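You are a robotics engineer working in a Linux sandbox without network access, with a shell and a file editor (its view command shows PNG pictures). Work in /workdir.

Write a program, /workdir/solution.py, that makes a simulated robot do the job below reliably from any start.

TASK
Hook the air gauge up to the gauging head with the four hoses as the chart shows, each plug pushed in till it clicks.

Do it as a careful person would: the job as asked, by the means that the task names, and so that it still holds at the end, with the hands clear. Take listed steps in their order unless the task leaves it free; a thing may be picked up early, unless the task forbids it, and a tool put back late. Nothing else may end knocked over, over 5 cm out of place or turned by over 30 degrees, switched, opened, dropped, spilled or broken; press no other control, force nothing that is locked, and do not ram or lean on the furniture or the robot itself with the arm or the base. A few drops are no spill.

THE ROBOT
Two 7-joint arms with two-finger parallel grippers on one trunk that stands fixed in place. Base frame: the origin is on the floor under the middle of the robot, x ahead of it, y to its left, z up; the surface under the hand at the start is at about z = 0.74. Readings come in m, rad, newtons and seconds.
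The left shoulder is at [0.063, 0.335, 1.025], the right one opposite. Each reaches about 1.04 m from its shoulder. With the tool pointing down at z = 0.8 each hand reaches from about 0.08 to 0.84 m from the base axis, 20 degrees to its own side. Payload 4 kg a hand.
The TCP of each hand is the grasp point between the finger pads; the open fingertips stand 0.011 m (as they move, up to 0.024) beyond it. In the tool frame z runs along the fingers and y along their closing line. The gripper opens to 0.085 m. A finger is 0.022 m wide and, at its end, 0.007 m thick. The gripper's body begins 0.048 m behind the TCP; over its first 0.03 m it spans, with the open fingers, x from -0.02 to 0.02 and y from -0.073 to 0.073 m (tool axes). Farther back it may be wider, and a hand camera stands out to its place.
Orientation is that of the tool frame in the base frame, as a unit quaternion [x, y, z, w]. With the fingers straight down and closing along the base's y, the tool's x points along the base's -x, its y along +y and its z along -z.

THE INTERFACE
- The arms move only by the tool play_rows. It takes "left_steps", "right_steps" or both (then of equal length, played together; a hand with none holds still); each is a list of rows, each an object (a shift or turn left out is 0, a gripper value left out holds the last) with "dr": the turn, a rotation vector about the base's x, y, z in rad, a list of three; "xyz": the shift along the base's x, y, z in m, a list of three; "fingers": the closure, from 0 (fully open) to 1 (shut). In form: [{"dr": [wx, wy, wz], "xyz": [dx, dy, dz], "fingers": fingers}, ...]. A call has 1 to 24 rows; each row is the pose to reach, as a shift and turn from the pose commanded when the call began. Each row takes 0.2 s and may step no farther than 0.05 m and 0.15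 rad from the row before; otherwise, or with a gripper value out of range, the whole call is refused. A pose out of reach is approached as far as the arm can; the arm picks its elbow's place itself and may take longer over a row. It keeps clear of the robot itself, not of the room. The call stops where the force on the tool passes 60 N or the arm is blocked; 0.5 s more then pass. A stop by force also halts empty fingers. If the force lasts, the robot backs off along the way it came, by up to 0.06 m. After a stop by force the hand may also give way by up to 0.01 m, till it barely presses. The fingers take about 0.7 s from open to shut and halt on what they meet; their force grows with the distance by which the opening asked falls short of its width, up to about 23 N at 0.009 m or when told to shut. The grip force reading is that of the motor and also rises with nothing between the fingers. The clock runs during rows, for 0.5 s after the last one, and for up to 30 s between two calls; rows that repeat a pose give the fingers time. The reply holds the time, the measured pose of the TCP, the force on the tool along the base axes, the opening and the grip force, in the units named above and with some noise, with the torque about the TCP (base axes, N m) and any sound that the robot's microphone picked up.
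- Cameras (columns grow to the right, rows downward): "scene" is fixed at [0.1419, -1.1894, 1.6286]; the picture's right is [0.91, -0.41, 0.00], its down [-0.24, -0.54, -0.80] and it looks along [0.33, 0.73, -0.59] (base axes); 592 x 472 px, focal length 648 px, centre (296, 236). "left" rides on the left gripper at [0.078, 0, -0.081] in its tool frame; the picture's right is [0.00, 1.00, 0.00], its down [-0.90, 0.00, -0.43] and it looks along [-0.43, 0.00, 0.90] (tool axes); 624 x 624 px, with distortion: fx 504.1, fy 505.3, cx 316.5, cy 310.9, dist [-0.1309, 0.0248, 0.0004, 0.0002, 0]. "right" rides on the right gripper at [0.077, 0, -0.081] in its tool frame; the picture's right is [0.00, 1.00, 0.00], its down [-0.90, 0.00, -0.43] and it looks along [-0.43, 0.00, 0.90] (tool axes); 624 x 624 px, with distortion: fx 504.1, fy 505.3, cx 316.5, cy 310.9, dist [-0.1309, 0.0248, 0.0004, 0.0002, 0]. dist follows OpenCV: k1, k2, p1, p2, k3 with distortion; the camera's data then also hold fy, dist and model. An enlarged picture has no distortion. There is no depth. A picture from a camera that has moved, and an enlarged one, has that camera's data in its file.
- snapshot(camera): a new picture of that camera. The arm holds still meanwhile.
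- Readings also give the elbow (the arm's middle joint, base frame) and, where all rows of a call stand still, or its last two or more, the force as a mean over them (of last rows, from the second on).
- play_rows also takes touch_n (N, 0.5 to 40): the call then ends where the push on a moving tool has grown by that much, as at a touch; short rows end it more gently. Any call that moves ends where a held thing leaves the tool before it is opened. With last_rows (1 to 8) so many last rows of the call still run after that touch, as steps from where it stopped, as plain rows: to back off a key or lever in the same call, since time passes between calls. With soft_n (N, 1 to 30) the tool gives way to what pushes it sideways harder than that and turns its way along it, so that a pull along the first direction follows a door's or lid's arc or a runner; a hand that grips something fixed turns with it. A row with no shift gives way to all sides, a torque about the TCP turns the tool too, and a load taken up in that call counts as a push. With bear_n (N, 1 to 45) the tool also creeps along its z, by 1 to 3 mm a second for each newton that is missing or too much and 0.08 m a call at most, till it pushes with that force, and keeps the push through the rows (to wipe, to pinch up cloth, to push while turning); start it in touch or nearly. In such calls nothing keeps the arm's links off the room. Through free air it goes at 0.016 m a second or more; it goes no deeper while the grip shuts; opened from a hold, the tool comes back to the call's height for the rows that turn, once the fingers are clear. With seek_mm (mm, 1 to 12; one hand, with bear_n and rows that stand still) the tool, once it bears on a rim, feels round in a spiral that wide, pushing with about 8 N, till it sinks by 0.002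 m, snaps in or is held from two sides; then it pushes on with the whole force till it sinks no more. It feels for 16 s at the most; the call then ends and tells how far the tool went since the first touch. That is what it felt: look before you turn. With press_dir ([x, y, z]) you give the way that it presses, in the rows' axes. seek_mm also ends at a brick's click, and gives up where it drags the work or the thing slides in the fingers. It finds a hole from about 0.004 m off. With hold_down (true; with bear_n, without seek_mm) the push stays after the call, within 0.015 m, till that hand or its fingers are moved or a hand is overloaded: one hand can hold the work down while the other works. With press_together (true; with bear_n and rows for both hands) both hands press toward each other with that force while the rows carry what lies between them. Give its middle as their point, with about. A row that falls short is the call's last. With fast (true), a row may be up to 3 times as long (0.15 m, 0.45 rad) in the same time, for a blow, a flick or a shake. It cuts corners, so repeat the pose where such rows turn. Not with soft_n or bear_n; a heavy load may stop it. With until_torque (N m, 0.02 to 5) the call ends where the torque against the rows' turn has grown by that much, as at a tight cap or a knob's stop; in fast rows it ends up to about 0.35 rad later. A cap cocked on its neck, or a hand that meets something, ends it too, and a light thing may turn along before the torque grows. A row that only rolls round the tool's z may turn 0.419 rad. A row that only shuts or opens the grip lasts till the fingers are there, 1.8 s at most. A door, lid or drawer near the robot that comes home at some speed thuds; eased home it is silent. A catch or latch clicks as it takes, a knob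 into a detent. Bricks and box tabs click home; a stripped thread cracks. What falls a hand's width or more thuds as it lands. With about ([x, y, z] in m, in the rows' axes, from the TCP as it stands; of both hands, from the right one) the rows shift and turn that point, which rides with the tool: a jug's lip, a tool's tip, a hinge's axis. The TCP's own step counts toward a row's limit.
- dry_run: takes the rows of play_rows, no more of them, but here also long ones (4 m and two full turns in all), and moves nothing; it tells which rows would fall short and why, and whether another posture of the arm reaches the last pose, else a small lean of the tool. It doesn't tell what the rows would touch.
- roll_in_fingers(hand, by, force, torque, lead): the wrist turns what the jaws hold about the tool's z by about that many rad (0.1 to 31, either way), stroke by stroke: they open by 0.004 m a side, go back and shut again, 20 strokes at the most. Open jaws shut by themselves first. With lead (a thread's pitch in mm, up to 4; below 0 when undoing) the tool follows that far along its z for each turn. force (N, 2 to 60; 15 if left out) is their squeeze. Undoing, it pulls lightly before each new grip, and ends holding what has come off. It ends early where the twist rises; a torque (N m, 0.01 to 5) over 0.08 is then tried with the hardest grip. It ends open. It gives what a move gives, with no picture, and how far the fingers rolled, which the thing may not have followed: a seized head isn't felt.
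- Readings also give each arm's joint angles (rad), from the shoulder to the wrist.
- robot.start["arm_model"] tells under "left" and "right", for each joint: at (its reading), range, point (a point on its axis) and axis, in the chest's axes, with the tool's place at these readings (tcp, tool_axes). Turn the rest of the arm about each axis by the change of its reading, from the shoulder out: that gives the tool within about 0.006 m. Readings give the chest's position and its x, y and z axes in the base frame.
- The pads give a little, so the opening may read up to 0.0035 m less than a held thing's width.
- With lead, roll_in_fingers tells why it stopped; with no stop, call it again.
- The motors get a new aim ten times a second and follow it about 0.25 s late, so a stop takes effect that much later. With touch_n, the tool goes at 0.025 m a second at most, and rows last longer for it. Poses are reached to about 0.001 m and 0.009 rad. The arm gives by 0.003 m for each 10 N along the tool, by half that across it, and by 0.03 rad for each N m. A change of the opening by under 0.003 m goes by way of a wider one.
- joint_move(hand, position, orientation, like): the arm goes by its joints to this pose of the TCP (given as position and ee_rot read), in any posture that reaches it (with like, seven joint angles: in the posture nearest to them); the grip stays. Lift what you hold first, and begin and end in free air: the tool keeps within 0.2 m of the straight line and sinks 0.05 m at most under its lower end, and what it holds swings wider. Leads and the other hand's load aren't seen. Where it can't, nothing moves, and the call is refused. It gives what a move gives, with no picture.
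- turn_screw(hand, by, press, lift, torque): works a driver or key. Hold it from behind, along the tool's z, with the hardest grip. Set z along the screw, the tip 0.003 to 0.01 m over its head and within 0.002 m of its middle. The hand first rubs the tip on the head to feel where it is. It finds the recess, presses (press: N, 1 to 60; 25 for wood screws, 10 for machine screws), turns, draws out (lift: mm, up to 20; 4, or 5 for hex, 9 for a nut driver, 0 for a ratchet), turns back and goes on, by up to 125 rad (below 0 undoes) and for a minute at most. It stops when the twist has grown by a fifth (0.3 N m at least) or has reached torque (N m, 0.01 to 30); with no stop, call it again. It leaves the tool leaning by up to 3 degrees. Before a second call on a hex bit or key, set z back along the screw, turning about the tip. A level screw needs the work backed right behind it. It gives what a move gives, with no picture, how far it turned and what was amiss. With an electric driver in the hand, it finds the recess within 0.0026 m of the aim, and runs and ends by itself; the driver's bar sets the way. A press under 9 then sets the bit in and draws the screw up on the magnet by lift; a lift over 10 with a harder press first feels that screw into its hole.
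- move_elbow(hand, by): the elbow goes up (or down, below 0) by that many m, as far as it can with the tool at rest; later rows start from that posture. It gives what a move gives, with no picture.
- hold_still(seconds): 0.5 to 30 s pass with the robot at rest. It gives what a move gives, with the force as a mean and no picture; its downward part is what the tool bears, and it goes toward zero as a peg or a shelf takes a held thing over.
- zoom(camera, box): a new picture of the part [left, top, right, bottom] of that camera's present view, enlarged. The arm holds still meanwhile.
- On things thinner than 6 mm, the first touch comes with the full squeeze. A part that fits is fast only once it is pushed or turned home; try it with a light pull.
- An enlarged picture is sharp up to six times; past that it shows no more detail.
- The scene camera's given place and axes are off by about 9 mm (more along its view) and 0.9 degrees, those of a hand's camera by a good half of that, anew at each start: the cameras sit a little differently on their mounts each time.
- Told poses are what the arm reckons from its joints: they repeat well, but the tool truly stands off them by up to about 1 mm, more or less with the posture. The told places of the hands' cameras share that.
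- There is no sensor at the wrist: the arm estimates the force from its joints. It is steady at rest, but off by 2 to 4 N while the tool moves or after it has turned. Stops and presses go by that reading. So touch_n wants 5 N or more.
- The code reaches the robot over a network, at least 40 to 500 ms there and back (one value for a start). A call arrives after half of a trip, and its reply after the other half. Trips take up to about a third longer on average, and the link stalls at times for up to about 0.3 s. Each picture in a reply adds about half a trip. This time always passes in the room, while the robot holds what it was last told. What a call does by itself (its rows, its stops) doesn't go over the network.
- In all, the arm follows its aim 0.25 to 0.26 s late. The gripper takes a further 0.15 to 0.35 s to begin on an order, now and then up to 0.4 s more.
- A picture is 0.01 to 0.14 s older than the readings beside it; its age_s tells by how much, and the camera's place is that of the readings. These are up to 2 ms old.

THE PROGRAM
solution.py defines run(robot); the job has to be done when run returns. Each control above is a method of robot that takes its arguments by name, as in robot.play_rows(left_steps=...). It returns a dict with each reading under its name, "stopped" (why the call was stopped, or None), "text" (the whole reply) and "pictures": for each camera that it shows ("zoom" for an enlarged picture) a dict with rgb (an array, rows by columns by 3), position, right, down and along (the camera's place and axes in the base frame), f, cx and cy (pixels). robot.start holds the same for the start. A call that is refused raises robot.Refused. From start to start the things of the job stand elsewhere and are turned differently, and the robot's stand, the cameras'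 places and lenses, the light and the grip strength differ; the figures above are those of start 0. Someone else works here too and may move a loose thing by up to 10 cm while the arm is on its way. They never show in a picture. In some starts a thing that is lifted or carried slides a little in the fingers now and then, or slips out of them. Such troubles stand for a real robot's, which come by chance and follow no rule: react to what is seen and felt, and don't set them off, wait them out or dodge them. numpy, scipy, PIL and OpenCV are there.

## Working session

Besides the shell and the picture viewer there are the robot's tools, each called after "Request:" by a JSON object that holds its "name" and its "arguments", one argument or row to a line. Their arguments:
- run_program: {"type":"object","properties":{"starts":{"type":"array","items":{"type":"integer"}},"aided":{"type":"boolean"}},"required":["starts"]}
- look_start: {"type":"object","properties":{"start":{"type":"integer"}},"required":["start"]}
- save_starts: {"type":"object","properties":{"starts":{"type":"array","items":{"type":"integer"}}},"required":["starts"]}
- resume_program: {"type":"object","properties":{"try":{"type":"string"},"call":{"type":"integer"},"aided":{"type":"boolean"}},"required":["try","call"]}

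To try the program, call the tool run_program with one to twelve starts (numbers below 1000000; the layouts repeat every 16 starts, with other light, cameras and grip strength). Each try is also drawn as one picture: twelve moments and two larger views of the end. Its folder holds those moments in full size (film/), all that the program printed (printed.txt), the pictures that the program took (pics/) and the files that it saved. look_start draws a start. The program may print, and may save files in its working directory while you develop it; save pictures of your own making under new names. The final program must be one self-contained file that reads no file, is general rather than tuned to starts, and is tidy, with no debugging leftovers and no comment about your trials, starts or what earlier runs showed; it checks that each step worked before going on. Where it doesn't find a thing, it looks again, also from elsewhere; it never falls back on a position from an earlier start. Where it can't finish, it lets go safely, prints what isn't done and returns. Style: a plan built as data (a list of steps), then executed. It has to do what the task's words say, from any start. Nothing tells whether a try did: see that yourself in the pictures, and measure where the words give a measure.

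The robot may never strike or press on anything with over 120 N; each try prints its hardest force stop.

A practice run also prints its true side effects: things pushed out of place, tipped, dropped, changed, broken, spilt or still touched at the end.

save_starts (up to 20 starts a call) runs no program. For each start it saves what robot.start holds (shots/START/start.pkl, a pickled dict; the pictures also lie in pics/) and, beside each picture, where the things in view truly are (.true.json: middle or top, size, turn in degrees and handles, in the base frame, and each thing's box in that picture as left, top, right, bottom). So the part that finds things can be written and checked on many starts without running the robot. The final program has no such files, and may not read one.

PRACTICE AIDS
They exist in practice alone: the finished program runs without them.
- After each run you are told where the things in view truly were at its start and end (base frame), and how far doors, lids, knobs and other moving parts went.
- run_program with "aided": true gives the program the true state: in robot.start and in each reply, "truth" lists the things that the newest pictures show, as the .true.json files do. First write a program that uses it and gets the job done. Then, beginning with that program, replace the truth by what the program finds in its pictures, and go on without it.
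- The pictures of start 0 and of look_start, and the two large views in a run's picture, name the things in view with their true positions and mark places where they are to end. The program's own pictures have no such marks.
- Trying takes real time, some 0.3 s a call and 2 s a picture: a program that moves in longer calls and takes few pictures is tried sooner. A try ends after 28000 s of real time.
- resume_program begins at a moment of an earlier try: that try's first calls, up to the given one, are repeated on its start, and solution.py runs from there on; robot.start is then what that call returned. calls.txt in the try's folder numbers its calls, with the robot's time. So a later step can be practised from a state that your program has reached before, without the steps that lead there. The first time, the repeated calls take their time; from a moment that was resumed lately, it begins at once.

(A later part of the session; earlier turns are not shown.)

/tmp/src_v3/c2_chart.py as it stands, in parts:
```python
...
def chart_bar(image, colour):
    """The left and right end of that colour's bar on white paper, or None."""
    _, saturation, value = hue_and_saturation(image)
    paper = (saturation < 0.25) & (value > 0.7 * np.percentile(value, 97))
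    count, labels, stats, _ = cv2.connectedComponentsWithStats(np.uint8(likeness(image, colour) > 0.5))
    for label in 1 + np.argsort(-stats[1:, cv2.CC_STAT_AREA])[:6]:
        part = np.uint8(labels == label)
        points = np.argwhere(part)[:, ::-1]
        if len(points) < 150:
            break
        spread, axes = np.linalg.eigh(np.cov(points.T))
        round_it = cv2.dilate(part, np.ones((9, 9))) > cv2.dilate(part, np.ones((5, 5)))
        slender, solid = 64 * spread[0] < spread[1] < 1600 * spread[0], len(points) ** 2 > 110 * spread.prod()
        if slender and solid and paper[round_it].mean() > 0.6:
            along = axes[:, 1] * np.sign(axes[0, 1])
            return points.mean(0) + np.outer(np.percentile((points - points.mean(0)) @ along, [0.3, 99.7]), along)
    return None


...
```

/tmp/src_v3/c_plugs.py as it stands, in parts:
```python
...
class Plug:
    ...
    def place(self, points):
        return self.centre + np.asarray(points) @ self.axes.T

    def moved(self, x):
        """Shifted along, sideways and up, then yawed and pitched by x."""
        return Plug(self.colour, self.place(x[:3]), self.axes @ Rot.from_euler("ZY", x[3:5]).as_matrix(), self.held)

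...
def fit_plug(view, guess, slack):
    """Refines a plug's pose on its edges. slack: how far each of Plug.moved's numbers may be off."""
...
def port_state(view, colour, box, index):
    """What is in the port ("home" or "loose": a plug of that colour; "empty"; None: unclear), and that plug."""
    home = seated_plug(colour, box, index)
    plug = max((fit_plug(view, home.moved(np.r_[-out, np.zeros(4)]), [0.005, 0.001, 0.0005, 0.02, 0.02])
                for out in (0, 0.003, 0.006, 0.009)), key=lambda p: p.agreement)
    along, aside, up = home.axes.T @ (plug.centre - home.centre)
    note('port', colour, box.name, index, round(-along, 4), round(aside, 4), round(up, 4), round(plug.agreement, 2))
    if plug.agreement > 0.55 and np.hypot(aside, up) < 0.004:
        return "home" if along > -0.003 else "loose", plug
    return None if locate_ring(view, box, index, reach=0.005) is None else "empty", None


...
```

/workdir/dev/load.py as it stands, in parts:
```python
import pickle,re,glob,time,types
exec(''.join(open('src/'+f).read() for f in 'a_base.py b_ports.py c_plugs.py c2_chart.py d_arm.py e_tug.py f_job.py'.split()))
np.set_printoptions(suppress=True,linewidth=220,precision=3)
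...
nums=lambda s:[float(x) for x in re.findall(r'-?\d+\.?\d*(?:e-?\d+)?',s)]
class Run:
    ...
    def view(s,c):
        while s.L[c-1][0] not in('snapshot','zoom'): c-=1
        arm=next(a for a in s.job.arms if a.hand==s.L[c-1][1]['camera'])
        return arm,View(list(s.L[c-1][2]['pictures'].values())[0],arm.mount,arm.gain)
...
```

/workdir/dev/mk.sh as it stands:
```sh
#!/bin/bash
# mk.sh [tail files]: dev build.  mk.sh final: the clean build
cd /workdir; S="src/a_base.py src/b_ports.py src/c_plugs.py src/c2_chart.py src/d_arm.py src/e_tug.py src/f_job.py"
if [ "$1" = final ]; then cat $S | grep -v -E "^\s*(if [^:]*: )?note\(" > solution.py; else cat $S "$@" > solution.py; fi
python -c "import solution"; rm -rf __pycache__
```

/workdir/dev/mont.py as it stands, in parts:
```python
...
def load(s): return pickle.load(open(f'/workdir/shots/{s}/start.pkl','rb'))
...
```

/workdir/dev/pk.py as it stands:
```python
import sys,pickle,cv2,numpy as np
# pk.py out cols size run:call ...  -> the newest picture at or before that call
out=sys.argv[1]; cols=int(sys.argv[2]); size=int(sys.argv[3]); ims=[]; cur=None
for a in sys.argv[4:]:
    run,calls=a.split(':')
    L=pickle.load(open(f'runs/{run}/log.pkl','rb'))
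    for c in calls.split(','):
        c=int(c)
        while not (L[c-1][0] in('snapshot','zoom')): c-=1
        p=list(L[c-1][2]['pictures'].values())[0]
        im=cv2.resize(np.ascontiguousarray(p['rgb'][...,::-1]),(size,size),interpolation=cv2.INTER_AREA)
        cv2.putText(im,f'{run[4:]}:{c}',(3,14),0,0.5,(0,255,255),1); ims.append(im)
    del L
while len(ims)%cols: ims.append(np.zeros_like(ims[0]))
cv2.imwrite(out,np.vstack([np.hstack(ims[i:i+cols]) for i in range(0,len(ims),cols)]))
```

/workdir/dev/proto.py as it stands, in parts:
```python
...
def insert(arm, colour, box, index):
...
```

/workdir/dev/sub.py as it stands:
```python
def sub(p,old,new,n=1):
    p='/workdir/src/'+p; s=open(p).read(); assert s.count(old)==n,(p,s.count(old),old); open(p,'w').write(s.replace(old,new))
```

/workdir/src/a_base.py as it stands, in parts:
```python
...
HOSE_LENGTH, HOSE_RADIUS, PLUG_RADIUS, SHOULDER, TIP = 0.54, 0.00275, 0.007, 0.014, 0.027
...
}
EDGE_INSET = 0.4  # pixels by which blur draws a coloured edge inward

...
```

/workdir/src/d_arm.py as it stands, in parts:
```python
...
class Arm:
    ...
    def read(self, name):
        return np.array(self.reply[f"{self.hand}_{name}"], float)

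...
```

```bash
cd /workdir && python dev/dig.py runs/023_* && grep -h -E "tug" runs/023_*/notes.txt | cut -c1-200; cat dev/faults.py
```

```text
023_start50 T 594 grip 44 F 19 port n16 ag>=0.82 out -0.7..1.1 | 119:tugr2; 250:left failed; 257:tugr0
023_start53 T 628 grip 44 F 19 port n16 ag>=0.78 out -0.2..1.6 | 233:left failed; 238:tugr0; 255:left failed; 261:tugr0
023_start66 T 619 grip 32 F 19 port n16 ag>=0.80 out -0.3..1.1 | 236:left failed; 242:tugr0
[119 200] tug 17 [2, 3, 4, 5, 6, 7, 8, 9] [ 0.585 -0.138  0.747] -0.23 ((2.84), 2, ([ 0.54 , -0.128,  0.743]), 0.028, 0.00275, 0.08, ([-0.025,  0.043]), (0.0))
[257 419] tug 19 [0, 0, 0, 6, 7, 8, 9, 10] [0.518 0.471 0.747] 1.14 ((2.75), 0, ([0.522, 0.479, 0.747]), 0.028, 0.007, 0.025, ([-0.05,  0.  ]), (-0.7))
[238 398] tug 19 [0, 2, 11, 12, 13, 14, 15, 10] [0.514 0.387 0.747] 0.44 ((2.92), 0, ([0.539, 0.399, 0.747]), 0.014, 0.0032, 0.08, ([-0.05,  0.  ]), (0.0))
[261 447] tug 21 [0, 0, 0, 9, 10, 11, 12, 13] [0.464 0.386 0.747] 0.48 ((2.31), 0, ([0.488, 0.398, 0.746]), 0.028, 0.0032, 0.025, ([-0.045, -0.078]), (0.0))
[242 426] tug 21 [0, 0, 0, 6, 7, 8, 9, 10] [0.517 0.469 0.747] 1.17 ((2.75), 0, ([0.52 , 0.478, 0.747]), 0.028, 0.007, 0.025, ([-0.05,  0.  ]), (-0.7))


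import pickle, time
np.set_printoptions(suppress=True, precision=4, linewidth=250)
class Proxy:
    def __init__(s, robot):
        s.r=robot; s.start=robot.start; s.Refused=robot.Refused; s.log=[]; s.n=0; s.lines=[]; s.t=0
    def __getattr__(s, name):
        f=getattr(s.r,name)
        def call(**kw):
            r=f(**kw); s.n+=1; s.t=r.get('t',s.t)
            s.log.append((name,kw,r))
            if r.get('stopped') and 'as much as was asked' not in r['stopped']: note('!STOP', r['stopped'][:160])
            if r.get('heard') and r['heard']!='snap': note('!heard', r['heard'])
            if 'out of reach' in r['text']: note('!short', [l for l in r['text'].split('\n') if 'out of reach' in l][0][:170])
            return r
        return call
def note(*a):
    import re
    P.lines.append('[%d %.0f] '%(P.n,P.t)+re.sub(r'array|np\.float64','',' '.join(str(x) for x in a)))
_run=run
def run(robot):
    global P
    P=Proxy(robot)
    try: _run(P)
    finally:
        open('notes.txt','w').write('\n'.join(P.lines)+'\n')
        pickle.dump(P.log, open('log.pkl','wb'))
_call=Proxy.__getattr__
def _guard(s,name):
    if s.t>2200: raise SystemError('too long')
    return _call(s,name)
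Proxy.__getattr__=_guard

RNG=None; FAULTED=set(); HALF=[False]
_plug_in,_push_home=Job.plug_in,Job.push_home
def plug_in(self, arm, link):
    global RNG
    if RNG is None: RNG=np.random.default_rng(int(abs(arm.mount[0])*1e9))
    if link not in FAULTED and RNG.random()<0.4:
        FAULTED.add(link)
        kind=RNG.choice(['carry','carry','carry','half'])
        if kind=='half':
            note('EV FAULT half',link.colour,link.box); HALF[0]=True
        else:
            box,held=arm.boxes[link.box],usual_hold(link.colour)
            way=arm.route(at_port(box,box.port(link.index),held,STANDOFF,arm.roll_for(link,held)),True)
            k=int(RNG.integers(1,len(way)+1))
            for i in range(0,k,6): arm.follow(way[i:min(k,i+6)])
            note('EV FAULT drop',link.colour,link.box,k,len(way))
            arm.open_to(0.03); arm.open_to(0)
            return False
    return _plug_in(self,arm,link)
def push_home(self,arm,box,port,held):
    if not HALF[0]: return _push_home(self,arm,box,port,held)
    HALF[0]=False
    p,a=arm.pose; out=box.inward@(port-p-a@held.centre)-SHOULDER
    arm.shift(box.inward,np.arange(0.002,out-0.006,0.002),touch_n=12)
    keep=arm.put_down_at; arm.let_go(); arm.open_to(0); arm.put_down_at=keep
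    return False
Job.plug_in,Job.push_home=plug_in,push_home
```

```bash
cd /workdir && rm -rf /tmp/src_v4 && cp -r src /tmp/src_v4 && dev/mk.sh dev/faults.py; df -h /workdir | tail -1
```

```text
/dev/vda        252G  8.2G   73G  11% /
```

Request:
{"name": "run_program", "arguments": {
  "starts": [39,40,43,60,61],
  "aided": true
}}

```text
start 39: the program ran to its end; ended at 751 s after 429 calls; force stops 0; side effects: none; picture: runs/024_start39/film.png
truly, at the start (base frame, m): red hose middle [0.523, -0.304, 0.743]; red plug middle [0.667, -0.262, 0.747], turned -86.0 degrees; red plug middle [0.671, -0.326, 0.747], turned -86.0 degrees; blue hose middle [0.444, 0.476, 0.743]; blue plug middle [0.59, 0.444, 0.747], turned -115.0 degrees; blue plug middle [0.564, 0.386, 0.747], turned -114.0 degrees; yellow hose middle [0.673, 0.358, 0.743]; yellow plug middle [0.827, 0.366, 0.747], turned -125.0 degrees; yellow plug middle [0.791, 0.314, 0.747], turned -125.0 degrees; green hose middle [0.521, -0.48, 0.743]; green plug middle [0.644, -0.395, 0.747], turned -68.0 degrees; green plug middle [0.668, -0.454, 0.747], turned -68.0 degrees; air gauge middle [0.649, 0.12, 0.9], turned -84.0 degrees
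truly, at the end (base frame, m): red hose middle [0.497, 0.004, 0.77]; red plug middle [0.626, -0.145, 0.78], turned -88.0 degrees; red plug middle [0.558, 0.186, 0.779], turned -83.0 degrees; blue hose middle [0.475, 0.01, 0.766]; blue plug middle [0.621, -0.046, 0.78], turned -87.0 degrees; blue plug middle [0.563, 0.137, 0.78], turned -83.0 degrees; yellow hose middle [0.48, -0.061, 0.772]; yellow plug middle [0.63, -0.195, 0.78], turned -88.0 degrees; yellow plug middle [0.569, 0.087, 0.78], turned -85.0 degrees; green hose middle [0.469, -0.061, 0.771]; green plug middle [0.622, -0.096, 0.78], turned -87.0 degrees; green plug middle [0.574, 0.037, 0.78], turned -84.0 degrees
All eight plugs are home.

start 40: the program ran to its end; ended at 723 s after 414 calls; force stops 0; side effects: none; picture: runs/024_start40/film.png
truly, at the start (base frame, m): red hose middle [0.359, -0.271, 0.743]; red plug middle [0.496, -0.212, 0.747], turned -77.0 degrees; red plug middle [0.509, -0.277, 0.747], turned -81.0 degrees; blue hose middle [0.326, 0.517, 0.743]; blue plug middle [0.475, 0.501, 0.747], turned -108.0 degrees; blue plug middle [0.456, 0.441, 0.747], turned -108.0 degrees; yellow hose middle [0.324, 0.293, 0.743]; yellow plug middle [0.468, 0.335, 0.747], turned -86.0 degrees; yellow plug middle [0.472, 0.272, 0.747], turned -86.0 degrees; green hose middle [0.506, -0.335, 0.744]; green plug middle [0.649, -0.374, 0.747], turned -114.0 degrees; green plug middle [0.631, -0.413, 0.747], turned -114.0 degrees; air gauge middle [0.606, 0.169, 0.9], turned -84.0 degrees; gauging head middle [0.596, -0.072, 0.816], turned -85.0 degrees
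truly, at the end (base frame, m): red hose middle [0.426, 0.06, 0.77]; red plug middle [0.515, 0.235, 0.78], turned -82.0 degrees; blue hose middle [0.394, 0.091, 0.756]; blue plug middle [0.521, 0.186, 0.78], turned -84.0 degrees; yellow hose middle [0.426, -0.009, 0.762]; yellow plug middle [0.525, 0.136, 0.78], turned -83.0 degrees; green hose middle [0.398, 0.025, 0.767]; green plug middle [0.53, 0.087, 0.78], turned -84.0 degrees
All eight plugs are home.

start 43: the program ran to its end; ended at 802 s after 434 calls; force stops 0; side effects: none; picture: runs/024_start43/film.png
truly, at the start (base frame, m): red hose middle [0.377, -0.18, 0.743]; red plug middle [0.526, -0.197, 0.747], turned -109.0 degrees; red plug middle [0.505, -0.257, 0.747], turned -109.0 degrees; blue hose middle [0.598, 0.428, 0.743]; blue plug middle [0.745, 0.402, 0.747], turned -112.0 degrees; blue plug middle [0.721, 0.343, 0.747], turned -112.0 degrees; yellow hose middle [0.502, 0.178, 0.743]; yellow plug middle [0.613, 0.279, 0.747], turned -60.0 degrees; yellow plug middle [0.645, 0.224, 0.747], turned -60.0 degrees; green hose middle [0.568, -0.407, 0.743]; green plug middle [0.718, -0.408, 0.747], turned -103.0 degrees; green plug middle [0.704, -0.471, 0.747], turned -103.0 degrees; gauging head middle [0.671, -0.167, 0.816], turned -89.0 degrees; air gauge middle [0.651, 0.062, 0.9], turned -92.0 degrees
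truly, at the end (base frame, m): red hose middle [0.486, -0.028, 0.77]; red plug middle [0.589, -0.192, 0.78], turned -91.0 degrees; red plug middle [0.571, 0.14, 0.78], turned -91.0 degrees; blue hose middle [0.453, -0.012, 0.764]; blue plug middle [0.588, -0.093, 0.78], turned -89.0 degrees; blue plug middle [0.57, 0.09, 0.78], turned -92.0 degrees; yellow hose middle [0.487, -0.106, 0.764]; yellow plug middle [0.566, 0.04, 0.78], turned -90.0 degrees; yellow plug middle [0.589, -0.242, 0.78], turned -91.0 degrees; green hose middle [0.447, -0.089, 0.761]; green plug middle [0.589, -0.143, 0.78], turned -89.0 degrees; green plug middle [0.566, -0.01, 0.78], turned -92.0 degrees
All eight plugs are home.

start 60: the program ran to its end; ended at 936 s after 589 calls; force stops 0; side effects: none; picture: runs/024_start60/film.png
truly, at the start (base frame, m): red hose middle [0.309, -0.249, 0.742]; red plug middle [0.453, -0.208, 0.747], turned -87.0 degrees; red plug middle [0.456, -0.272, 0.747], turned -87.0 degrees; blue hose middle [0.534, 0.369, 0.743]; blue plug middle [0.683, 0.386, 0.747], turned -96.0 degrees; blue plug middle [0.677, 0.323, 0.747], turned -96.0 degrees; yellow hose middle [0.442, 0.292, 0.743]; yellow plug middle [0.591, 0.313, 0.747], turned -94.0 degrees; yellow plug middle [0.586, 0.249, 0.747], turned -94.0 degrees; green hose middle [0.525, -0.511, 0.743]; green plug middle [0.647, -0.424, 0.747], turned -67.0 degrees; green plug middle [0.672, -0.483, 0.747], turned -67.0 degrees; air gauge middle [0.687, 0.079, 0.9], turned -90.0 degrees; gauging head middle [0.675, -0.168, 0.816], turned -89.0 degrees
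truly, at the end (base frame, m): red hose middle [0.504, -0.022, 0.769]; red plug middle [0.593, -0.193, 0.78], turned -90.0 degrees; red plug middle [0.604, 0.153, 0.78], turned -89.0 degrees; blue hose middle [0.472, 0.005, 0.768]; blue plug middle [0.591, -0.094, 0.78], turned -89.0 degrees; blue plug middle [0.604, 0.104, 0.78], turned -90.0 degrees; yellow hose middle [0.487, -0.082, 0.768]; yellow plug middle [0.593, -0.243, 0.78], turned -91.0 degrees; yellow plug middle [0.604, 0.054, 0.78], turned -90.0 degrees; green hose middle [0.464, -0.072, 0.768]; green plug middle [0.592, -0.144, 0.78], turned -89.0 degrees; green plug middle [0.603, 0.004, 0.78], turned -90.0 degrees
Could not plug the blue hose into port A of the head: the plug could not be taken.
All eight plugs are home.

start 61: the program ran to its end; ended at 777 s after 415 calls; force stops 0; side effects: none; picture: runs/024_start61/film.png
truly, at the start (base frame, m): red hose middle [0.53, -0.315, 0.743]; red plug middle [0.67, -0.259, 0.747], turned -81.0 degrees; red plug middle [0.679, -0.323, 0.747], turned -75.0 degrees; blue hose middle [0.542, 0.378, 0.747]; blue plug middle [0.665, 0.461, 0.747], turned -70.0 degrees; blue plug middle [0.687, 0.401, 0.747], turned -69.0 degrees; yellow hose middle [0.466, 0.382, 0.743]; yellow plug middle [0.616, 0.384, 0.747], turned -101.0 degrees; yellow plug middle [0.603, 0.321, 0.747], turned -101.0 degrees; green hose middle [0.478, -0.407, 0.744]; green plug middle [0.585, -0.303, 0.747], turned -61.0 degrees; green plug middle [0.627, -0.369, 0.747], turned -64.0 degrees; gauging head middle [0.595, -0.117, 0.816], turned -89.0 degrees; air gauge middle [0.618, 0.117, 0.9], turned -86.0 degrees
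truly, at the end (base frame, m): red hose middle [0.444, 0.021, 0.767]; red plug middle [0.53, 0.185, 0.78], turned -84.0 degrees; red plug middle [0.511, -0.143, 0.78], turned -91.0 degrees; blue hose middle [0.405, 0.049, 0.76]; blue plug middle [0.51, -0.044, 0.78], turned -89.0 degrees; blue plug middle [0.534, 0.136, 0.78], turned -85.0 degrees; yellow hose middle [0.406, -0.047, 0.773]; yellow plug middle [0.513, -0.194, 0.78], turned -90.0 degrees; yellow plug middle [0.538, 0.086, 0.78], turned -86.0 degrees; green hose middle [0.397, -0.019, 0.756]; green plug middle [0.511, -0.094, 0.78], turned -90.0 degrees; green plug middle [0.542, 0.036, 0.78], turned -85.0 degrees
All eight plugs are home.
```

```bash
cd /workdir && python dev/dig.py runs/024_* | cut -c1-1100; awk '/STEP plug the blue hose into port A/{f=1} f' runs/024_start60/notes.txt | grep -v -E "press|enter|\] port" | cut -c1-200 | head -50
```

```text
024_start39 T 744 grip 40 F 22 port n18 ag>=0.04 out -0.2..8.0 | 82:tugr2; 255:FAULT drop green gauge 15 16; 262:port green gauge empty; 273:tugr0; 361:FAULT drop yellow head 6 18; 369:port yellow head empty; 374:tugr5
024_start40 T 715 grip 32 F 19 port n17 ag>=0.10 out -0.2..6.4 | 114:FAULT half yellow head; 131:port yellow head empty; 144:tugr5; 284:gripfail; 287:right failed; 293:tugr0
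024_start43 T 795 grip 24 F 22 port n19 ag>=0.03 out -0.7..7.5 | 98:FAULT drop red head 2 8; 105:port red head empty; 201:tugr2; 259:FAULT drop green head 8 15; 266:port green head empty; 271:tugr2; 382:FAULT drop blue head 4 16; 383:!heard thud; 390:port blue head empty
024_start60 T 931 grip 43 F 19 port n30 ag>=0.03 out -0.6..11.9 | 154:FAULT drop yellow gauge 4 10; 155:!heard thud; 161:port yellow gauge empty; 199:FAULT drop yellow head 2 19; 200:!heard thud; 209:port yellow head empty; 315:FAULT drop blue gauge 13 13; 323:port blue gauge empty; 327:tugr0; 377:FAULT half blue head; 394:port blue head None; 396:port blue head None; 398:port blue head None; 477:hose end [(([0.381, 0.031, 0.743]), (1.36))]; 479:tug(none); 490:tug(none); 501:tug(none); 512:tug(none); 523:tug(none); 531:tug(none); 550:port blue head loose; 554:from port 0.0137
024_start61 T 772 grip 24 F 19 port n18 ag>=0.03 out -0.3..7.3 | 110:right failed; 115:tugr0; 140:FAULT drop green gauge 2 17; 141:!heard thud; 149:port green gauge empty; 285:FAULT drop blue head 5 18; 286:!heard thud; 293:port blue head empty; 301:left failed; 306:tugr0
[365 592] STEP plug the blue hose into port A of the head
[368 596] find left (0.38, 0.12, 0, 0.1) [(([0.609, 0.339, 0.747]), (0.52), (0.85))]
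[372 604] hover (([0.6091, 0.3386, 0.7484]), (0.52), (0.98))
[377 614] grip 0.0010619494430251786 0.014 42.5
[377 614] EV FAULT half blue head
[381 619] held [-3.0676  0.6448 21.0459] 0.6 0.82 [-0.0036  0.2595 -0.0782] 0.0
[394 639] EV port blue head None
[396 641] EV port blue head None
[398 644] EV port blue head None
[411 664] find right (0.38, 0.12, 0, 0.1) []
[414 668] find right (0.38, -0.14, 0, 0.1) []
[419 676] find right (0.38, 0.4, 0, 0.1) []
[421 679] find right (0.6, 0.44, 0, 0.1) []
[424 683] find right (0.34, 0.12, 0, -0.25) []
[426 685] find right (0.36, 0.24, -0.6, 0.1) []
[428 688] find right (0.34, 0.42, 0, -0.25) []
[431 692] find right (0.7, 0.46, -0.3, 0.1) []
[434 696] find right (0.5, 0.54, -0.6, 0.1) []
[437 700] find right (0.42, 0.56, 0.3, 0.1) []
[446 713] find left (0.38, -0.14, 0, 0.1) []
[449 718] find left (0.38, 0.12, 0, 0.1) []
[453 723] find left (0.38, 0.4, 0, 0.1) []
[455 726] find left (0.6, 0.44, 0, 0.1) []
[458 730] find left (0.34, 0.12, 0, -0.25) []
[460 733] find left (0.36, 0.24, -0.6, 0.1) []
[463 737] find left (0.34, 0.42, 0, -0.25) []
[466 741] find left (0.7, 0.46, -0.3, 0.1) []
[469 745] find left (0.5, 0.54, -0.6, 0.1) []
[472 749] find left (0.42, 0.56, 0.3, 0.1) []
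[477 756] EV hose end [(([0.381, 0.031, 0.743]), (1.36))]
[479 758] tug 1 [] [0.381 0.031 0.743] 1.36 None
[490 775] tug 1 [] [0.381 0.031 0.743] 1.36 None
[501 793] tug 1 [] [0.381 0.031 0.743] 1.36 None
[512 811] tug 1 [] [0.381 0.031 0.743] 1.36 None
[523 830] tug 1 [] [0.381 0.031 0.743] 1.36 None
[531 844] tug 1 [] [0.381 0.031 0.743] 1.36 None
[531 844] STEP clear the hands
[535 851] STEP check all ports
[550 875] EV port blue head loose
[550 875] STEP plug the blue hose into port A of the head
[554 883] EV from port 0.0137
[557 887] held [-3.7042 -0.3664 23.5436] 5.8 0.86 [-0.0009  0.0668 -0.0834] 0.0
[559 889] held [-3.8664 -0.5848 23.1091] 5.9 0.85 [-0.0035  0.2535  0.1011] 0.0
[565 898] push snap
[570 904] STEP check all ports
[587 931] STEP clear the hands
```

```bash
cd /workdir && grep -E "\] port blue head" runs/024_start60/notes.txt | cut -c1-120; python dev/pk.py /tmp/a.png 4 400 024_start60:394,396,398,550
```

```text
[394 639] port blue head 0 0.0099 0.0026 0.0001 0.22
[396 641] port blue head 0 0.0095 0.0035 0.0 0.16
[398 644] port blue head 0 0.0119 0.0042 0.0005 0.87
[550 875] port blue head 0 0.0107 0.0029 0.0007 0.84
[570 904] port blue head 0 0.0007 -0.0002 0.0003 0.85
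[587 931] port blue head 0 0.0007 -0.0002 0.0002 0.83
```

View /tmp/a.png

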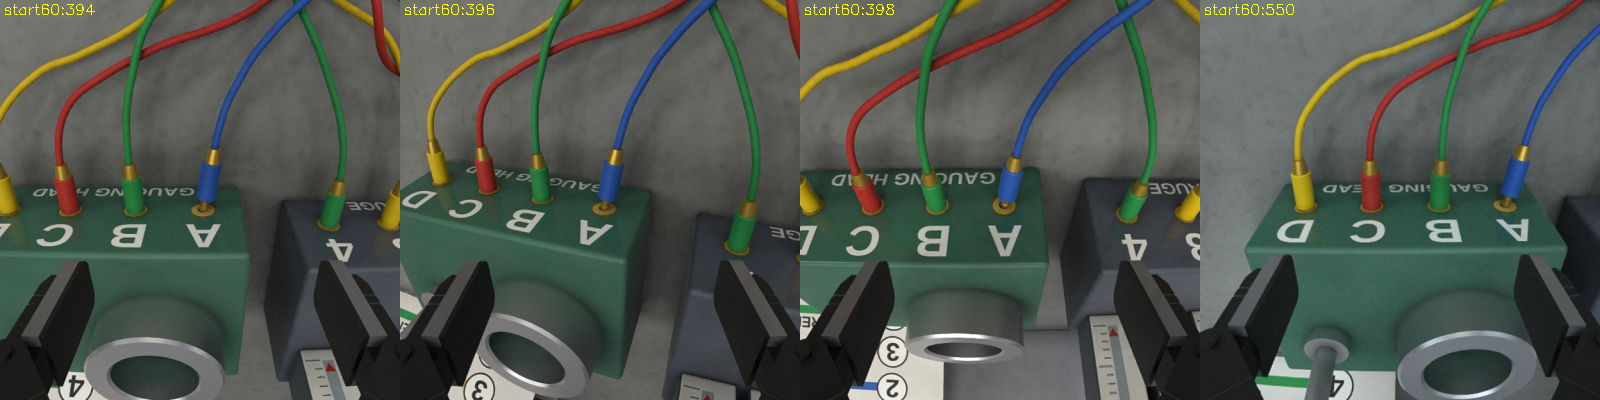

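```bash
cd /workdir && python - <<'E'
import sys; sys.path.insert(0,'dev')
from sub import sub
sub('c_plugs.py', """    plug = max((fit_plug(view, home.moved(np.r_[-out, np.zeros(4)]), [0.005, 0.001, 0.0005, 0.02, 0.02])
                for out in (0, 0.003, 0.006, 0.009)), key=lambda p: p.agreement)
    along, aside, up = home.axes.T @ (plug.centre - home.centre)
""", """    guesses = [home.moved(np.array([-out, -TIP * swing, 0, swing, 0])) for out, swing in SEATS]
    plug = max((fit_plug(view, guess, [0.005, 0.001, 0.0005, 0.02, 0.02]) for guess in guesses),
               key=lambda plug: plug.agreement)
    along, aside, up = home.axes.T @ (plug.place([TIP, 0, 0]) - home.place([TIP, 0, 0]))
""")
sub('a_base.py', "EDGE_INSET =", "SEATS = [(0, 0), (0.003, 0), (0.006, 0), (0.009, 0), (0.011, 0.16), (0.011, -0.16)]  # in a port: out, swung aside\nEDGE_INSET =")
E
cat > dev/t_port.py <<'E'
exec(open('dev/load.py').read())
import sys,collections
rec=[]
def note(*a): rec.append(a)
cnt=collections.Counter(); ag=[]
for d in sys.argv[1:]:
    name=d[5:]; R=None; R=Run(name)
    for l in open(d+'/notes.txt'):
        m=re.match(r'\[(\d+) \d+\] port (\w+) (\w+) (\d) (.*)',l)
        if not m: continue
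        arm,v=R.view(int(m[1])); out,aside,up,a=nums(m[5])
        old=('home' if out<0.003 else 'loose') if a>0.55 and np.hypot(aside,up)<0.004 else '-'
        new=port_state(v,m[2],arm.boxes[m[3]],int(m[4]))[0]; cnt[old,new]+=1
        if new=='home': ag.append(rec[-1][4:])
        if old!=new and new!='empty': print(name,m[1],m[2],m[5],'->',new,[float(x) for x in rec[-1][4:]])
print(cnt); ag=np.array(ag); print(ag.min(0)*1000,ag.max(0)*1000)
E
timeout 570 python dev/t_port.py runs/024_* runs/023_* runs/017_start4[0-4]
```

```text
024_start60 394 blue 0.0099 0.0026 0.0001 0.22 -> loose [0.0104, -0.0001, 0.0018, 0.85]
024_start60 396 blue 0.0095 0.0035 0.0 0.16 -> loose [0.0104, 0.001, 0.002, 0.85]
024_start60 398 blue 0.0119 0.0042 0.0005 0.87 -> loose [0.0122, -0.0001, 0.0022, 0.87]
017_start40 245 blue 0.0076 0.0033 0.0001 0.55 -> loose [0.0106, -0.0, 0.0021, 0.84]
Counter({('home', 'home'): 231, ('-', 'empty'): 36, ('loose', 'loose'): 5, ('-', 'loose'): 4})
[ -0.7  -0.8  -0.5 730. ] [  2.7   0.4   1.  900. ]
```

```bash
cd /workdir && sed -i "s/        if old!=new and new!='empty':/        if (old!=new and new!='empty') or new=='loose' or (new=='home' and rec[-1][4]>0.0018):/" dev/t_port.py && timeout 570 python dev/t_port.py runs/024_* runs/017_start4[0-4]
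```

```text
024_start60 394 blue 0.0099 0.0026 0.0001 0.22 -> loose [0.0104, -0.0001, 0.0018, 0.85]
024_start60 396 blue 0.0095 0.0035 0.0 0.16 -> loose [0.0104, 0.001, 0.002, 0.85]
024_start60 398 blue 0.0119 0.0042 0.0005 0.87 -> loose [0.0122, -0.0001, 0.0022, 0.87]
024_start60 550 blue 0.0107 0.0029 0.0007 0.84 -> loose [0.0106, -0.0008, 0.0013, 0.86]
017_start40 186 yellow 0.002 0.0 0.0003 0.88 -> home [0.0021, -0.0002, 0.0004, 0.87]
017_start40 245 blue 0.0076 0.0033 0.0001 0.55 -> loose [0.0106, -0.0, 0.0021, 0.84]
017_start40 247 blue 0.0105 0.0027 0.0007 0.82 -> loose [0.0107, -0.0005, 0.0021, 0.81]
017_start40 464 green 0.0026 0.0001 0.0003 0.84 -> home [0.0027, -0.0001, 0.001, 0.84]
017_start40 1091 green 0.0018 -0.0001 0.0002 0.79 -> home [0.0019, -0.0002, 0.0008, 0.79]
017_start41 107 red 0.0109 0.0002 0.0004 0.86 -> loose [0.011, 0.0002, 0.0024, 0.86]
017_start41 268 green 0.0087 -0.0015 0.0003 0.86 -> loose [0.0088, -0.0, 0.0019, 0.86]
017_start42 370 green 0.008 -0.0027 0.0002 0.85 -> loose [0.0081, 0.0, 0.0012, 0.85]
Counter({('home', 'home'): 183, ('-', 'empty'): 36, ('loose', 'loose'): 5, ('-', 'loose'): 4})
[ -0.7  -0.8  -0.5 730. ] [  2.7   0.4   1.  890. ]
```

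```bash
cd /workdir && rm -rf /tmp/src_v5 && cp -r src /tmp/src_v5 && dev/mk.sh final && cp solution.py /tmp/solution_v5_final.py; wc -l solution.py; awk 'length>120' solution.py; grep -n -E "note\(|pickle|truth|open\(" solution.py; python - <<'E'
import ast,re,collections
src=open('/workdir/solution.py').read()
t=ast.parse(src)
names=collections.Counter(re.findall(r'[A-Za-z_]\w*',src))
for n in ast.walk(t):
    if isinstance(n,(ast.FunctionDef,ast.ClassDef)) and names[n.name]<2: print('unused',n.name)
    if isinstance(n,ast.FunctionDef):
        st={x.id for x in ast.walk(n) if isinstance(x,ast.Name) and isinstance(x.ctx,ast.Store)}|{a.arg for a in n.args.args}
        ld={x.id for x in ast.walk(n) if isinstance(x,ast.Name) and isinstance(x.ctx,ast.Load)}
        if st-ld-{'_','self'}: print(n.name,'unused locals',st-ld-{'_','self'})
for n in t.body:
    if isinstance(n,ast.Assign):
        for x in ast.walk(n.targets[0]):
            if isinstance(x,ast.Name) and names[x.id]<2: print('unused',x.id)
E
```

```text
1367 solution.py
chart_bar unused locals {'count'}
```

Request:
{"name": "run_program", "arguments": {
  "starts": [200,201,202,203,204,205],
  "aided": false
}}

```text
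start 200: the program ran to its end; ended at 576 s after 350 calls; force stops 0; side effects: none; picture: runs/025_start200/film.png
truly, at the start (base frame, m): red hose middle [0.359, -0.271, 0.743]; red plug middle [0.496, -0.212, 0.747], turned -77.0 degrees; red plug middle [0.509, -0.276, 0.747], turned -81.0 degrees; blue hose middle [0.326, 0.517, 0.743]; blue plug middle [0.475, 0.502, 0.747], turned -108.0 degrees; blue plug middle [0.455, 0.441, 0.747], turned -108.0 degrees; yellow hose middle [0.324, 0.293, 0.743]; yellow plug middle [0.467, 0.336, 0.747], turned -86.0 degrees; yellow plug middle [0.472, 0.272, 0.747], turned -86.0 degrees; green hose middle [0.506, -0.335, 0.744]; green plug middle [0.649, -0.373, 0.747], turned -114.0 degrees; green plug middle [0.631, -0.413, 0.747], turned -114.0 degrees; air gauge middle [0.606, 0.17, 0.9], turned -84.0 degrees; gauging head middle [0.596, -0.072, 0.816], turned -85.0 degrees
truly, at the end (base frame, m): red hose middle [0.424, 0.06, 0.767]; red plug middle [0.516, -0.103, 0.78], turned -87.0 degrees; red plug middle [0.515, 0.235, 0.78], turned -82.0 degrees; blue hose middle [0.392, 0.092, 0.759]; blue plug middle [0.508, -0.004, 0.78], turned -86.0 degrees; blue plug middle [0.521, 0.186, 0.78], turned -84.0 degrees; yellow hose middle [0.425, -0.01, 0.763]; yellow plug middle [0.519, -0.153, 0.78], turned -87.0 degrees; yellow plug middle [0.525, 0.136, 0.78], turned -83.0 degrees; green hose middle [0.395, 0.032, 0.764]; green plug middle [0.531, 0.087, 0.78], turned -84.0 degrees
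All eight plugs are home.

start 201: the program ran to its end; ended at 643 s after 329 calls; force stops 0; side effects: none; picture: runs/025_start201/film.png
truly, at the start (base frame, m): red hose middle [0.304, -0.186, 0.743]; red plug middle [0.43, -0.106, 0.747], turned -70.0 degrees; red plug middle [0.452, -0.166, 0.747], turned -70.0 degrees; blue hose middle [0.496, 0.414, 0.743]; blue plug middle [0.613, 0.507, 0.747], turned -64.0 degrees; blue plug middle [0.641, 0.45, 0.747], turned -64.0 degrees; yellow hose middle [0.316, 0.32, 0.744]; yellow plug middle [0.45, 0.384, 0.747], turned -77.0 degrees; yellow plug middle [0.466, 0.322, 0.747], turned -77.0 degrees; green hose middle [0.48, -0.258, 0.743]; green plug middle [0.629, -0.274, 0.747], turned -109.0 degrees; green plug middle [0.609, -0.335, 0.747], turned -109.0 degrees; gauging head middle [0.589, -0.065, 0.816], turned -94.0 degrees; air gauge middle [0.628, 0.169, 0.9], turned -90.0 degrees
truly, at the end (base frame, m): red hose middle [0.432, 0.081, 0.767]; red plug middle [0.545, 0.243, 0.78], turned -88.0 degrees; blue hose middle [0.401, 0.114, 0.773]; blue plug middle [0.511, 0.016, 0.781], turned -94.0 degrees; blue plug middle [0.545, 0.194, 0.78], turned -90.0 degrees; yellow hose middle [0.408, 0.028, 0.769]; yellow plug middle [0.545, 0.144, 0.78], turned -90.0 degrees; green hose middle [0.39, 0.033, 0.784]; green plug middle [0.507, -0.034, 0.78], turned -94.0 degrees; green plug middle [0.545, 0.094, 0.78], turned -90.0 degrees
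All eight plugs are home.

start 202: the program ran to its end; ended at 585 s after 340 calls; force stops 0; side effects: none; picture: runs/025_start202/film.png
truly, at the start (base frame, m): red hose middle [0.306, -0.311, 0.743]; red plug middle [0.439, -0.243, 0.747], turned -75.0 degrees; red plug middle [0.455, -0.304, 0.747], turned -75.0 degrees; blue hose middle [0.444, 0.345, 0.743]; blue plug middle [0.578, 0.405, 0.747], turned -74.0 degrees; blue plug middle [0.596, 0.344, 0.747], turned -74.0 degrees; yellow hose middle [0.294, 0.177, 0.743]; yellow plug middle [0.405, 0.277, 0.747], turned -60.0 degrees; yellow plug middle [0.437, 0.221, 0.747], turned -60.0 degrees; green hose middle [0.441, -0.554, 0.743]; green plug middle [0.566, -0.472, 0.747], turned -69.0 degrees; green plug middle [0.589, -0.532, 0.747], turned -69.0 degrees; air gauge middle [0.577, 0.08, 0.9], turned -82.0 degrees; gauging head middle [0.588, -0.172, 0.816], turned -92.0 degrees
truly, at the end (base frame, m): red hose middle [0.399, -0.036, 0.767]; red plug middle [0.485, 0.142, 0.78], turned -81.0 degrees; blue hose middle [0.375, -0.012, 0.77]; blue plug middle [0.508, -0.093, 0.78], turned -93.0 degrees; blue plug middle [0.491, 0.093, 0.78], turned -82.0 degrees; yellow hose middle [0.386, -0.09, 0.77]; yellow plug middle [0.503, -0.243, 0.78], turned -93.0 degrees; yellow plug middle [0.498, 0.044, 0.78], turned -82.0 degrees; green hose middle [0.372, -0.093, 0.788]; green plug middle [0.505, -0.006, 0.781], turned -82.0 degrees
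All eight plugs are home.

start 203: the program ran to its end; ended at 640 s after 350 calls; force stops 0; side effects: none; picture: runs/025_start203/film.png
truly, at the start (base frame, m): red hose middle [0.377, -0.18, 0.743]; red plug middle [0.526, -0.197, 0.747], turned -109.0 degrees; red plug middle [0.505, -0.257, 0.747], turned -109.0 degrees; blue hose middle [0.598, 0.428, 0.743]; blue plug middle [0.745, 0.402, 0.747], turned -112.0 degrees; blue plug middle [0.721, 0.343, 0.747], turned -112.0 degrees; yellow hose middle [0.502, 0.178, 0.743]; yellow plug middle [0.613, 0.279, 0.747], turned -60.0 degrees; yellow plug middle [0.645, 0.224, 0.747], turned -60.0 degrees; green hose middle [0.568, -0.407, 0.743]; green plug middle [0.718, -0.408, 0.747], turned -103.0 degrees; green plug middle [0.704, -0.471, 0.747], turned -103.0 degrees; gauging head middle [0.671, -0.167, 0.816], turned -89.0 degrees; air gauge middle [0.651, 0.062, 0.9], turned -92.0 degrees
truly, at the end (base frame, m): red hose middle [0.486, -0.028, 0.77]; red plug middle [0.588, -0.193, 0.78], turned -91.0 degrees; red plug middle [0.571, 0.14, 0.78], turned -91.0 degrees; blue hose middle [0.453, -0.012, 0.764]; blue plug middle [0.588, -0.093, 0.781], turned -90.0 degrees; blue plug middle [0.57, 0.09, 0.78], turned -92.0 degrees; yellow hose middle [0.488, -0.106, 0.764]; yellow plug middle [0.567, 0.04, 0.78], turned -90.0 degrees; yellow plug middle [0.59, -0.243, 0.78], turned -90.0 degrees; green hose middle [0.446, -0.09, 0.761]; green plug middle [0.588, -0.143, 0.78], turned -90.0 degrees; green plug middle [0.565, -0.01, 0.78], turned -92.0 degrees
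All eight plugs are home.

start 204: the program ran to its end; ended at 556 s after 328 calls; force stops 0; side effects: none; picture: runs/025_start204/film.png
truly, at the start (base frame, m): red hose middle [0.309, -0.249, 0.742]; red plug middle [0.453, -0.208, 0.747], turned -87.0 degrees; red plug middle [0.456, -0.272, 0.747], turned -87.0 degrees; blue hose middle [0.534, 0.369, 0.743]; blue plug middle [0.683, 0.386, 0.747], turned -96.0 degrees; blue plug middle [0.677, 0.323, 0.747], turned -96.0 degrees; yellow hose middle [0.442, 0.292, 0.743]; yellow plug middle [0.591, 0.313, 0.747], turned -94.0 degrees; yellow plug middle [0.586, 0.249, 0.747], turned -94.0 degrees; green hose middle [0.525, -0.511, 0.743]; green plug middle [0.647, -0.424, 0.747], turned -67.0 degrees; green plug middle [0.672, -0.483, 0.747], turned -67.0 degrees; air gauge middle [0.687, 0.079, 0.9], turned -90.0 degrees; gauging head middle [0.675, -0.168, 0.816], turned -89.0 degrees
truly, at the end (base frame, m): red hose middle [0.504, -0.023, 0.769]; red plug middle [0.593, -0.194, 0.78], turned -90.0 degrees; red plug middle [0.603, 0.153, 0.78], turned -88.0 degrees; blue hose middle [0.472, 0.003, 0.767]; blue plug middle [0.592, -0.094, 0.78], turned -89.0 degrees; blue plug middle [0.603, 0.104, 0.78], turned -90.0 degrees; yellow hose middle [0.487, -0.083, 0.768]; yellow plug middle [0.594, -0.243, 0.78], turned -91.0 degrees; yellow plug middle [0.604, 0.054, 0.78], turned -90.0 degrees; green hose middle [0.464, -0.073, 0.769]; green plug middle [0.592, -0.144, 0.78], turned -89.0 degrees; green plug middle [0.603, 0.003, 0.78], turned -89.0 degrees
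All eight plugs are home.

start 205: the program ran to its end; ended at 587 s after 354 calls; force stops 0; side effects: none; picture: runs/025_start205/film.png
truly, at the start (base frame, m): red hose middle [0.531, -0.315, 0.743]; red plug middle [0.67, -0.259, 0.747], turned -81.0 degrees; red plug middle [0.679, -0.323, 0.747], turned -75.0 degrees; blue hose middle [0.542, 0.378, 0.747]; blue plug middle [0.665, 0.461, 0.747], turned -70.0 degrees; blue plug middle [0.687, 0.401, 0.747], turned -69.0 degrees; yellow hose middle [0.466, 0.382, 0.743]; yellow plug middle [0.616, 0.385, 0.747], turned -101.0 degrees; yellow plug middle [0.603, 0.321, 0.747], turned -101.0 degrees; green hose middle [0.478, -0.407, 0.744]; green plug middle [0.585, -0.303, 0.747], turned -61.0 degrees; green plug middle [0.627, -0.369, 0.747], turned -64.0 degrees; gauging head middle [0.595, -0.117, 0.816], turned -89.0 degrees; air gauge middle [0.618, 0.118, 0.9], turned -86.0 degrees
truly, at the end (base frame, m): red hose middle [0.44, 0.021, 0.775]; red plug middle [0.53, 0.186, 0.78], turned -86.0 degrees; blue hose middle [0.405, 0.05, 0.758]; blue plug middle [0.51, -0.044, 0.78], turned -90.0 degrees; blue plug middle [0.533, 0.136, 0.78], turned -85.0 degrees; yellow hose middle [0.408, -0.047, 0.772]; yellow plug middle [0.537, 0.086, 0.78], turned -85.0 degrees; green hose middle [0.398, -0.02, 0.756]; green plug middle [0.542, 0.037, 0.78], turned -85.0 degrees
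All eight plugs are home.
```

```bash
cd /workdir && cmp solution.py /tmp/solution_v5_final.py && echo same; for d in runs/025_*; do echo "$d zooms $(grep -c zoom $d/calls.txt) snaps $(grep -c snapshot $d/calls.txt)"; done
cat > dev/endsheet.py <<'E'
import sys,glob,os,cv2,numpy as np
# endsheet out runs...: the last left and right hand picture of each run
cells=[]
for d in sys.argv[2:]:
    ims=[]
    for hand in ('left','right'):
        f=sorted(glob.glob(f'{d}/pics/*_{hand}.png'))[-1]
        im=cv2.resize(cv2.imread(f)[210:400,60:564],None,fx=0.78,fy=0.78,interpolation=cv2.INTER_AREA)
        cv2.putText(im,os.path.basename(d)[4:],(2,12),0,0.45,(255,255,255),1)
        ims.append(im)
    cells.append(np.hstack(ims))
if len(cells)%2: cells.append(np.zeros_like(cells[0]))
cv2.imwrite(sys.argv[1],np.vstack([np.hstack(cells[i:i+2]) for i in range(0,len(cells),2)]))
E
python dev/endsheet.py /tmp/end3.png runs/025_*
```

```text
same
runs/025_start200 zooms 8 snaps 56
runs/025_start201 zooms 8 snaps 52
runs/025_start202 zooms 8 snaps 54
runs/025_start203 zooms 8 snaps 55
runs/025_start204 zooms 8 snaps 51
runs/025_start205 zooms 8 snaps 58
```

View /tmp/end3.png

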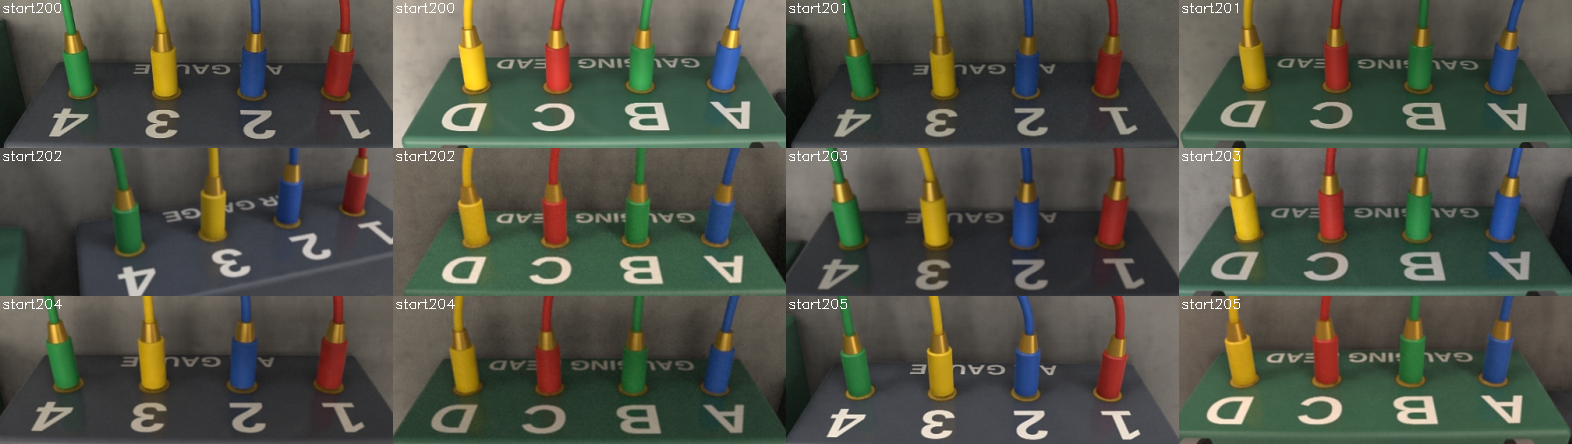

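```bash
cd /workdir && python - <<'E'
import sys; sys.path.insert(0,'dev')
from sub import sub
sub('c2_chart.py', "    count, labels, stats, _ = cv2.connectedComponentsWithStats(np.uint8(likeness", "    _, labels, stats, _ = cv2.connectedComponentsWithStats(np.uint8(likeness")
E
dev/mk.sh final; diff solution.py /tmp/solution_v5_final.py; cp solution.py /tmp/solution_v6_final.py
```

```text
592c592
<     _, labels, stats, _ = cv2.connectedComponentsWithStats(np.uint8(likeness(image, colour) > 0.5))
---
>     count, labels, stats, _ = cv2.connectedComponentsWithStats(np.uint8(likeness(image, colour) > 0.5))
```

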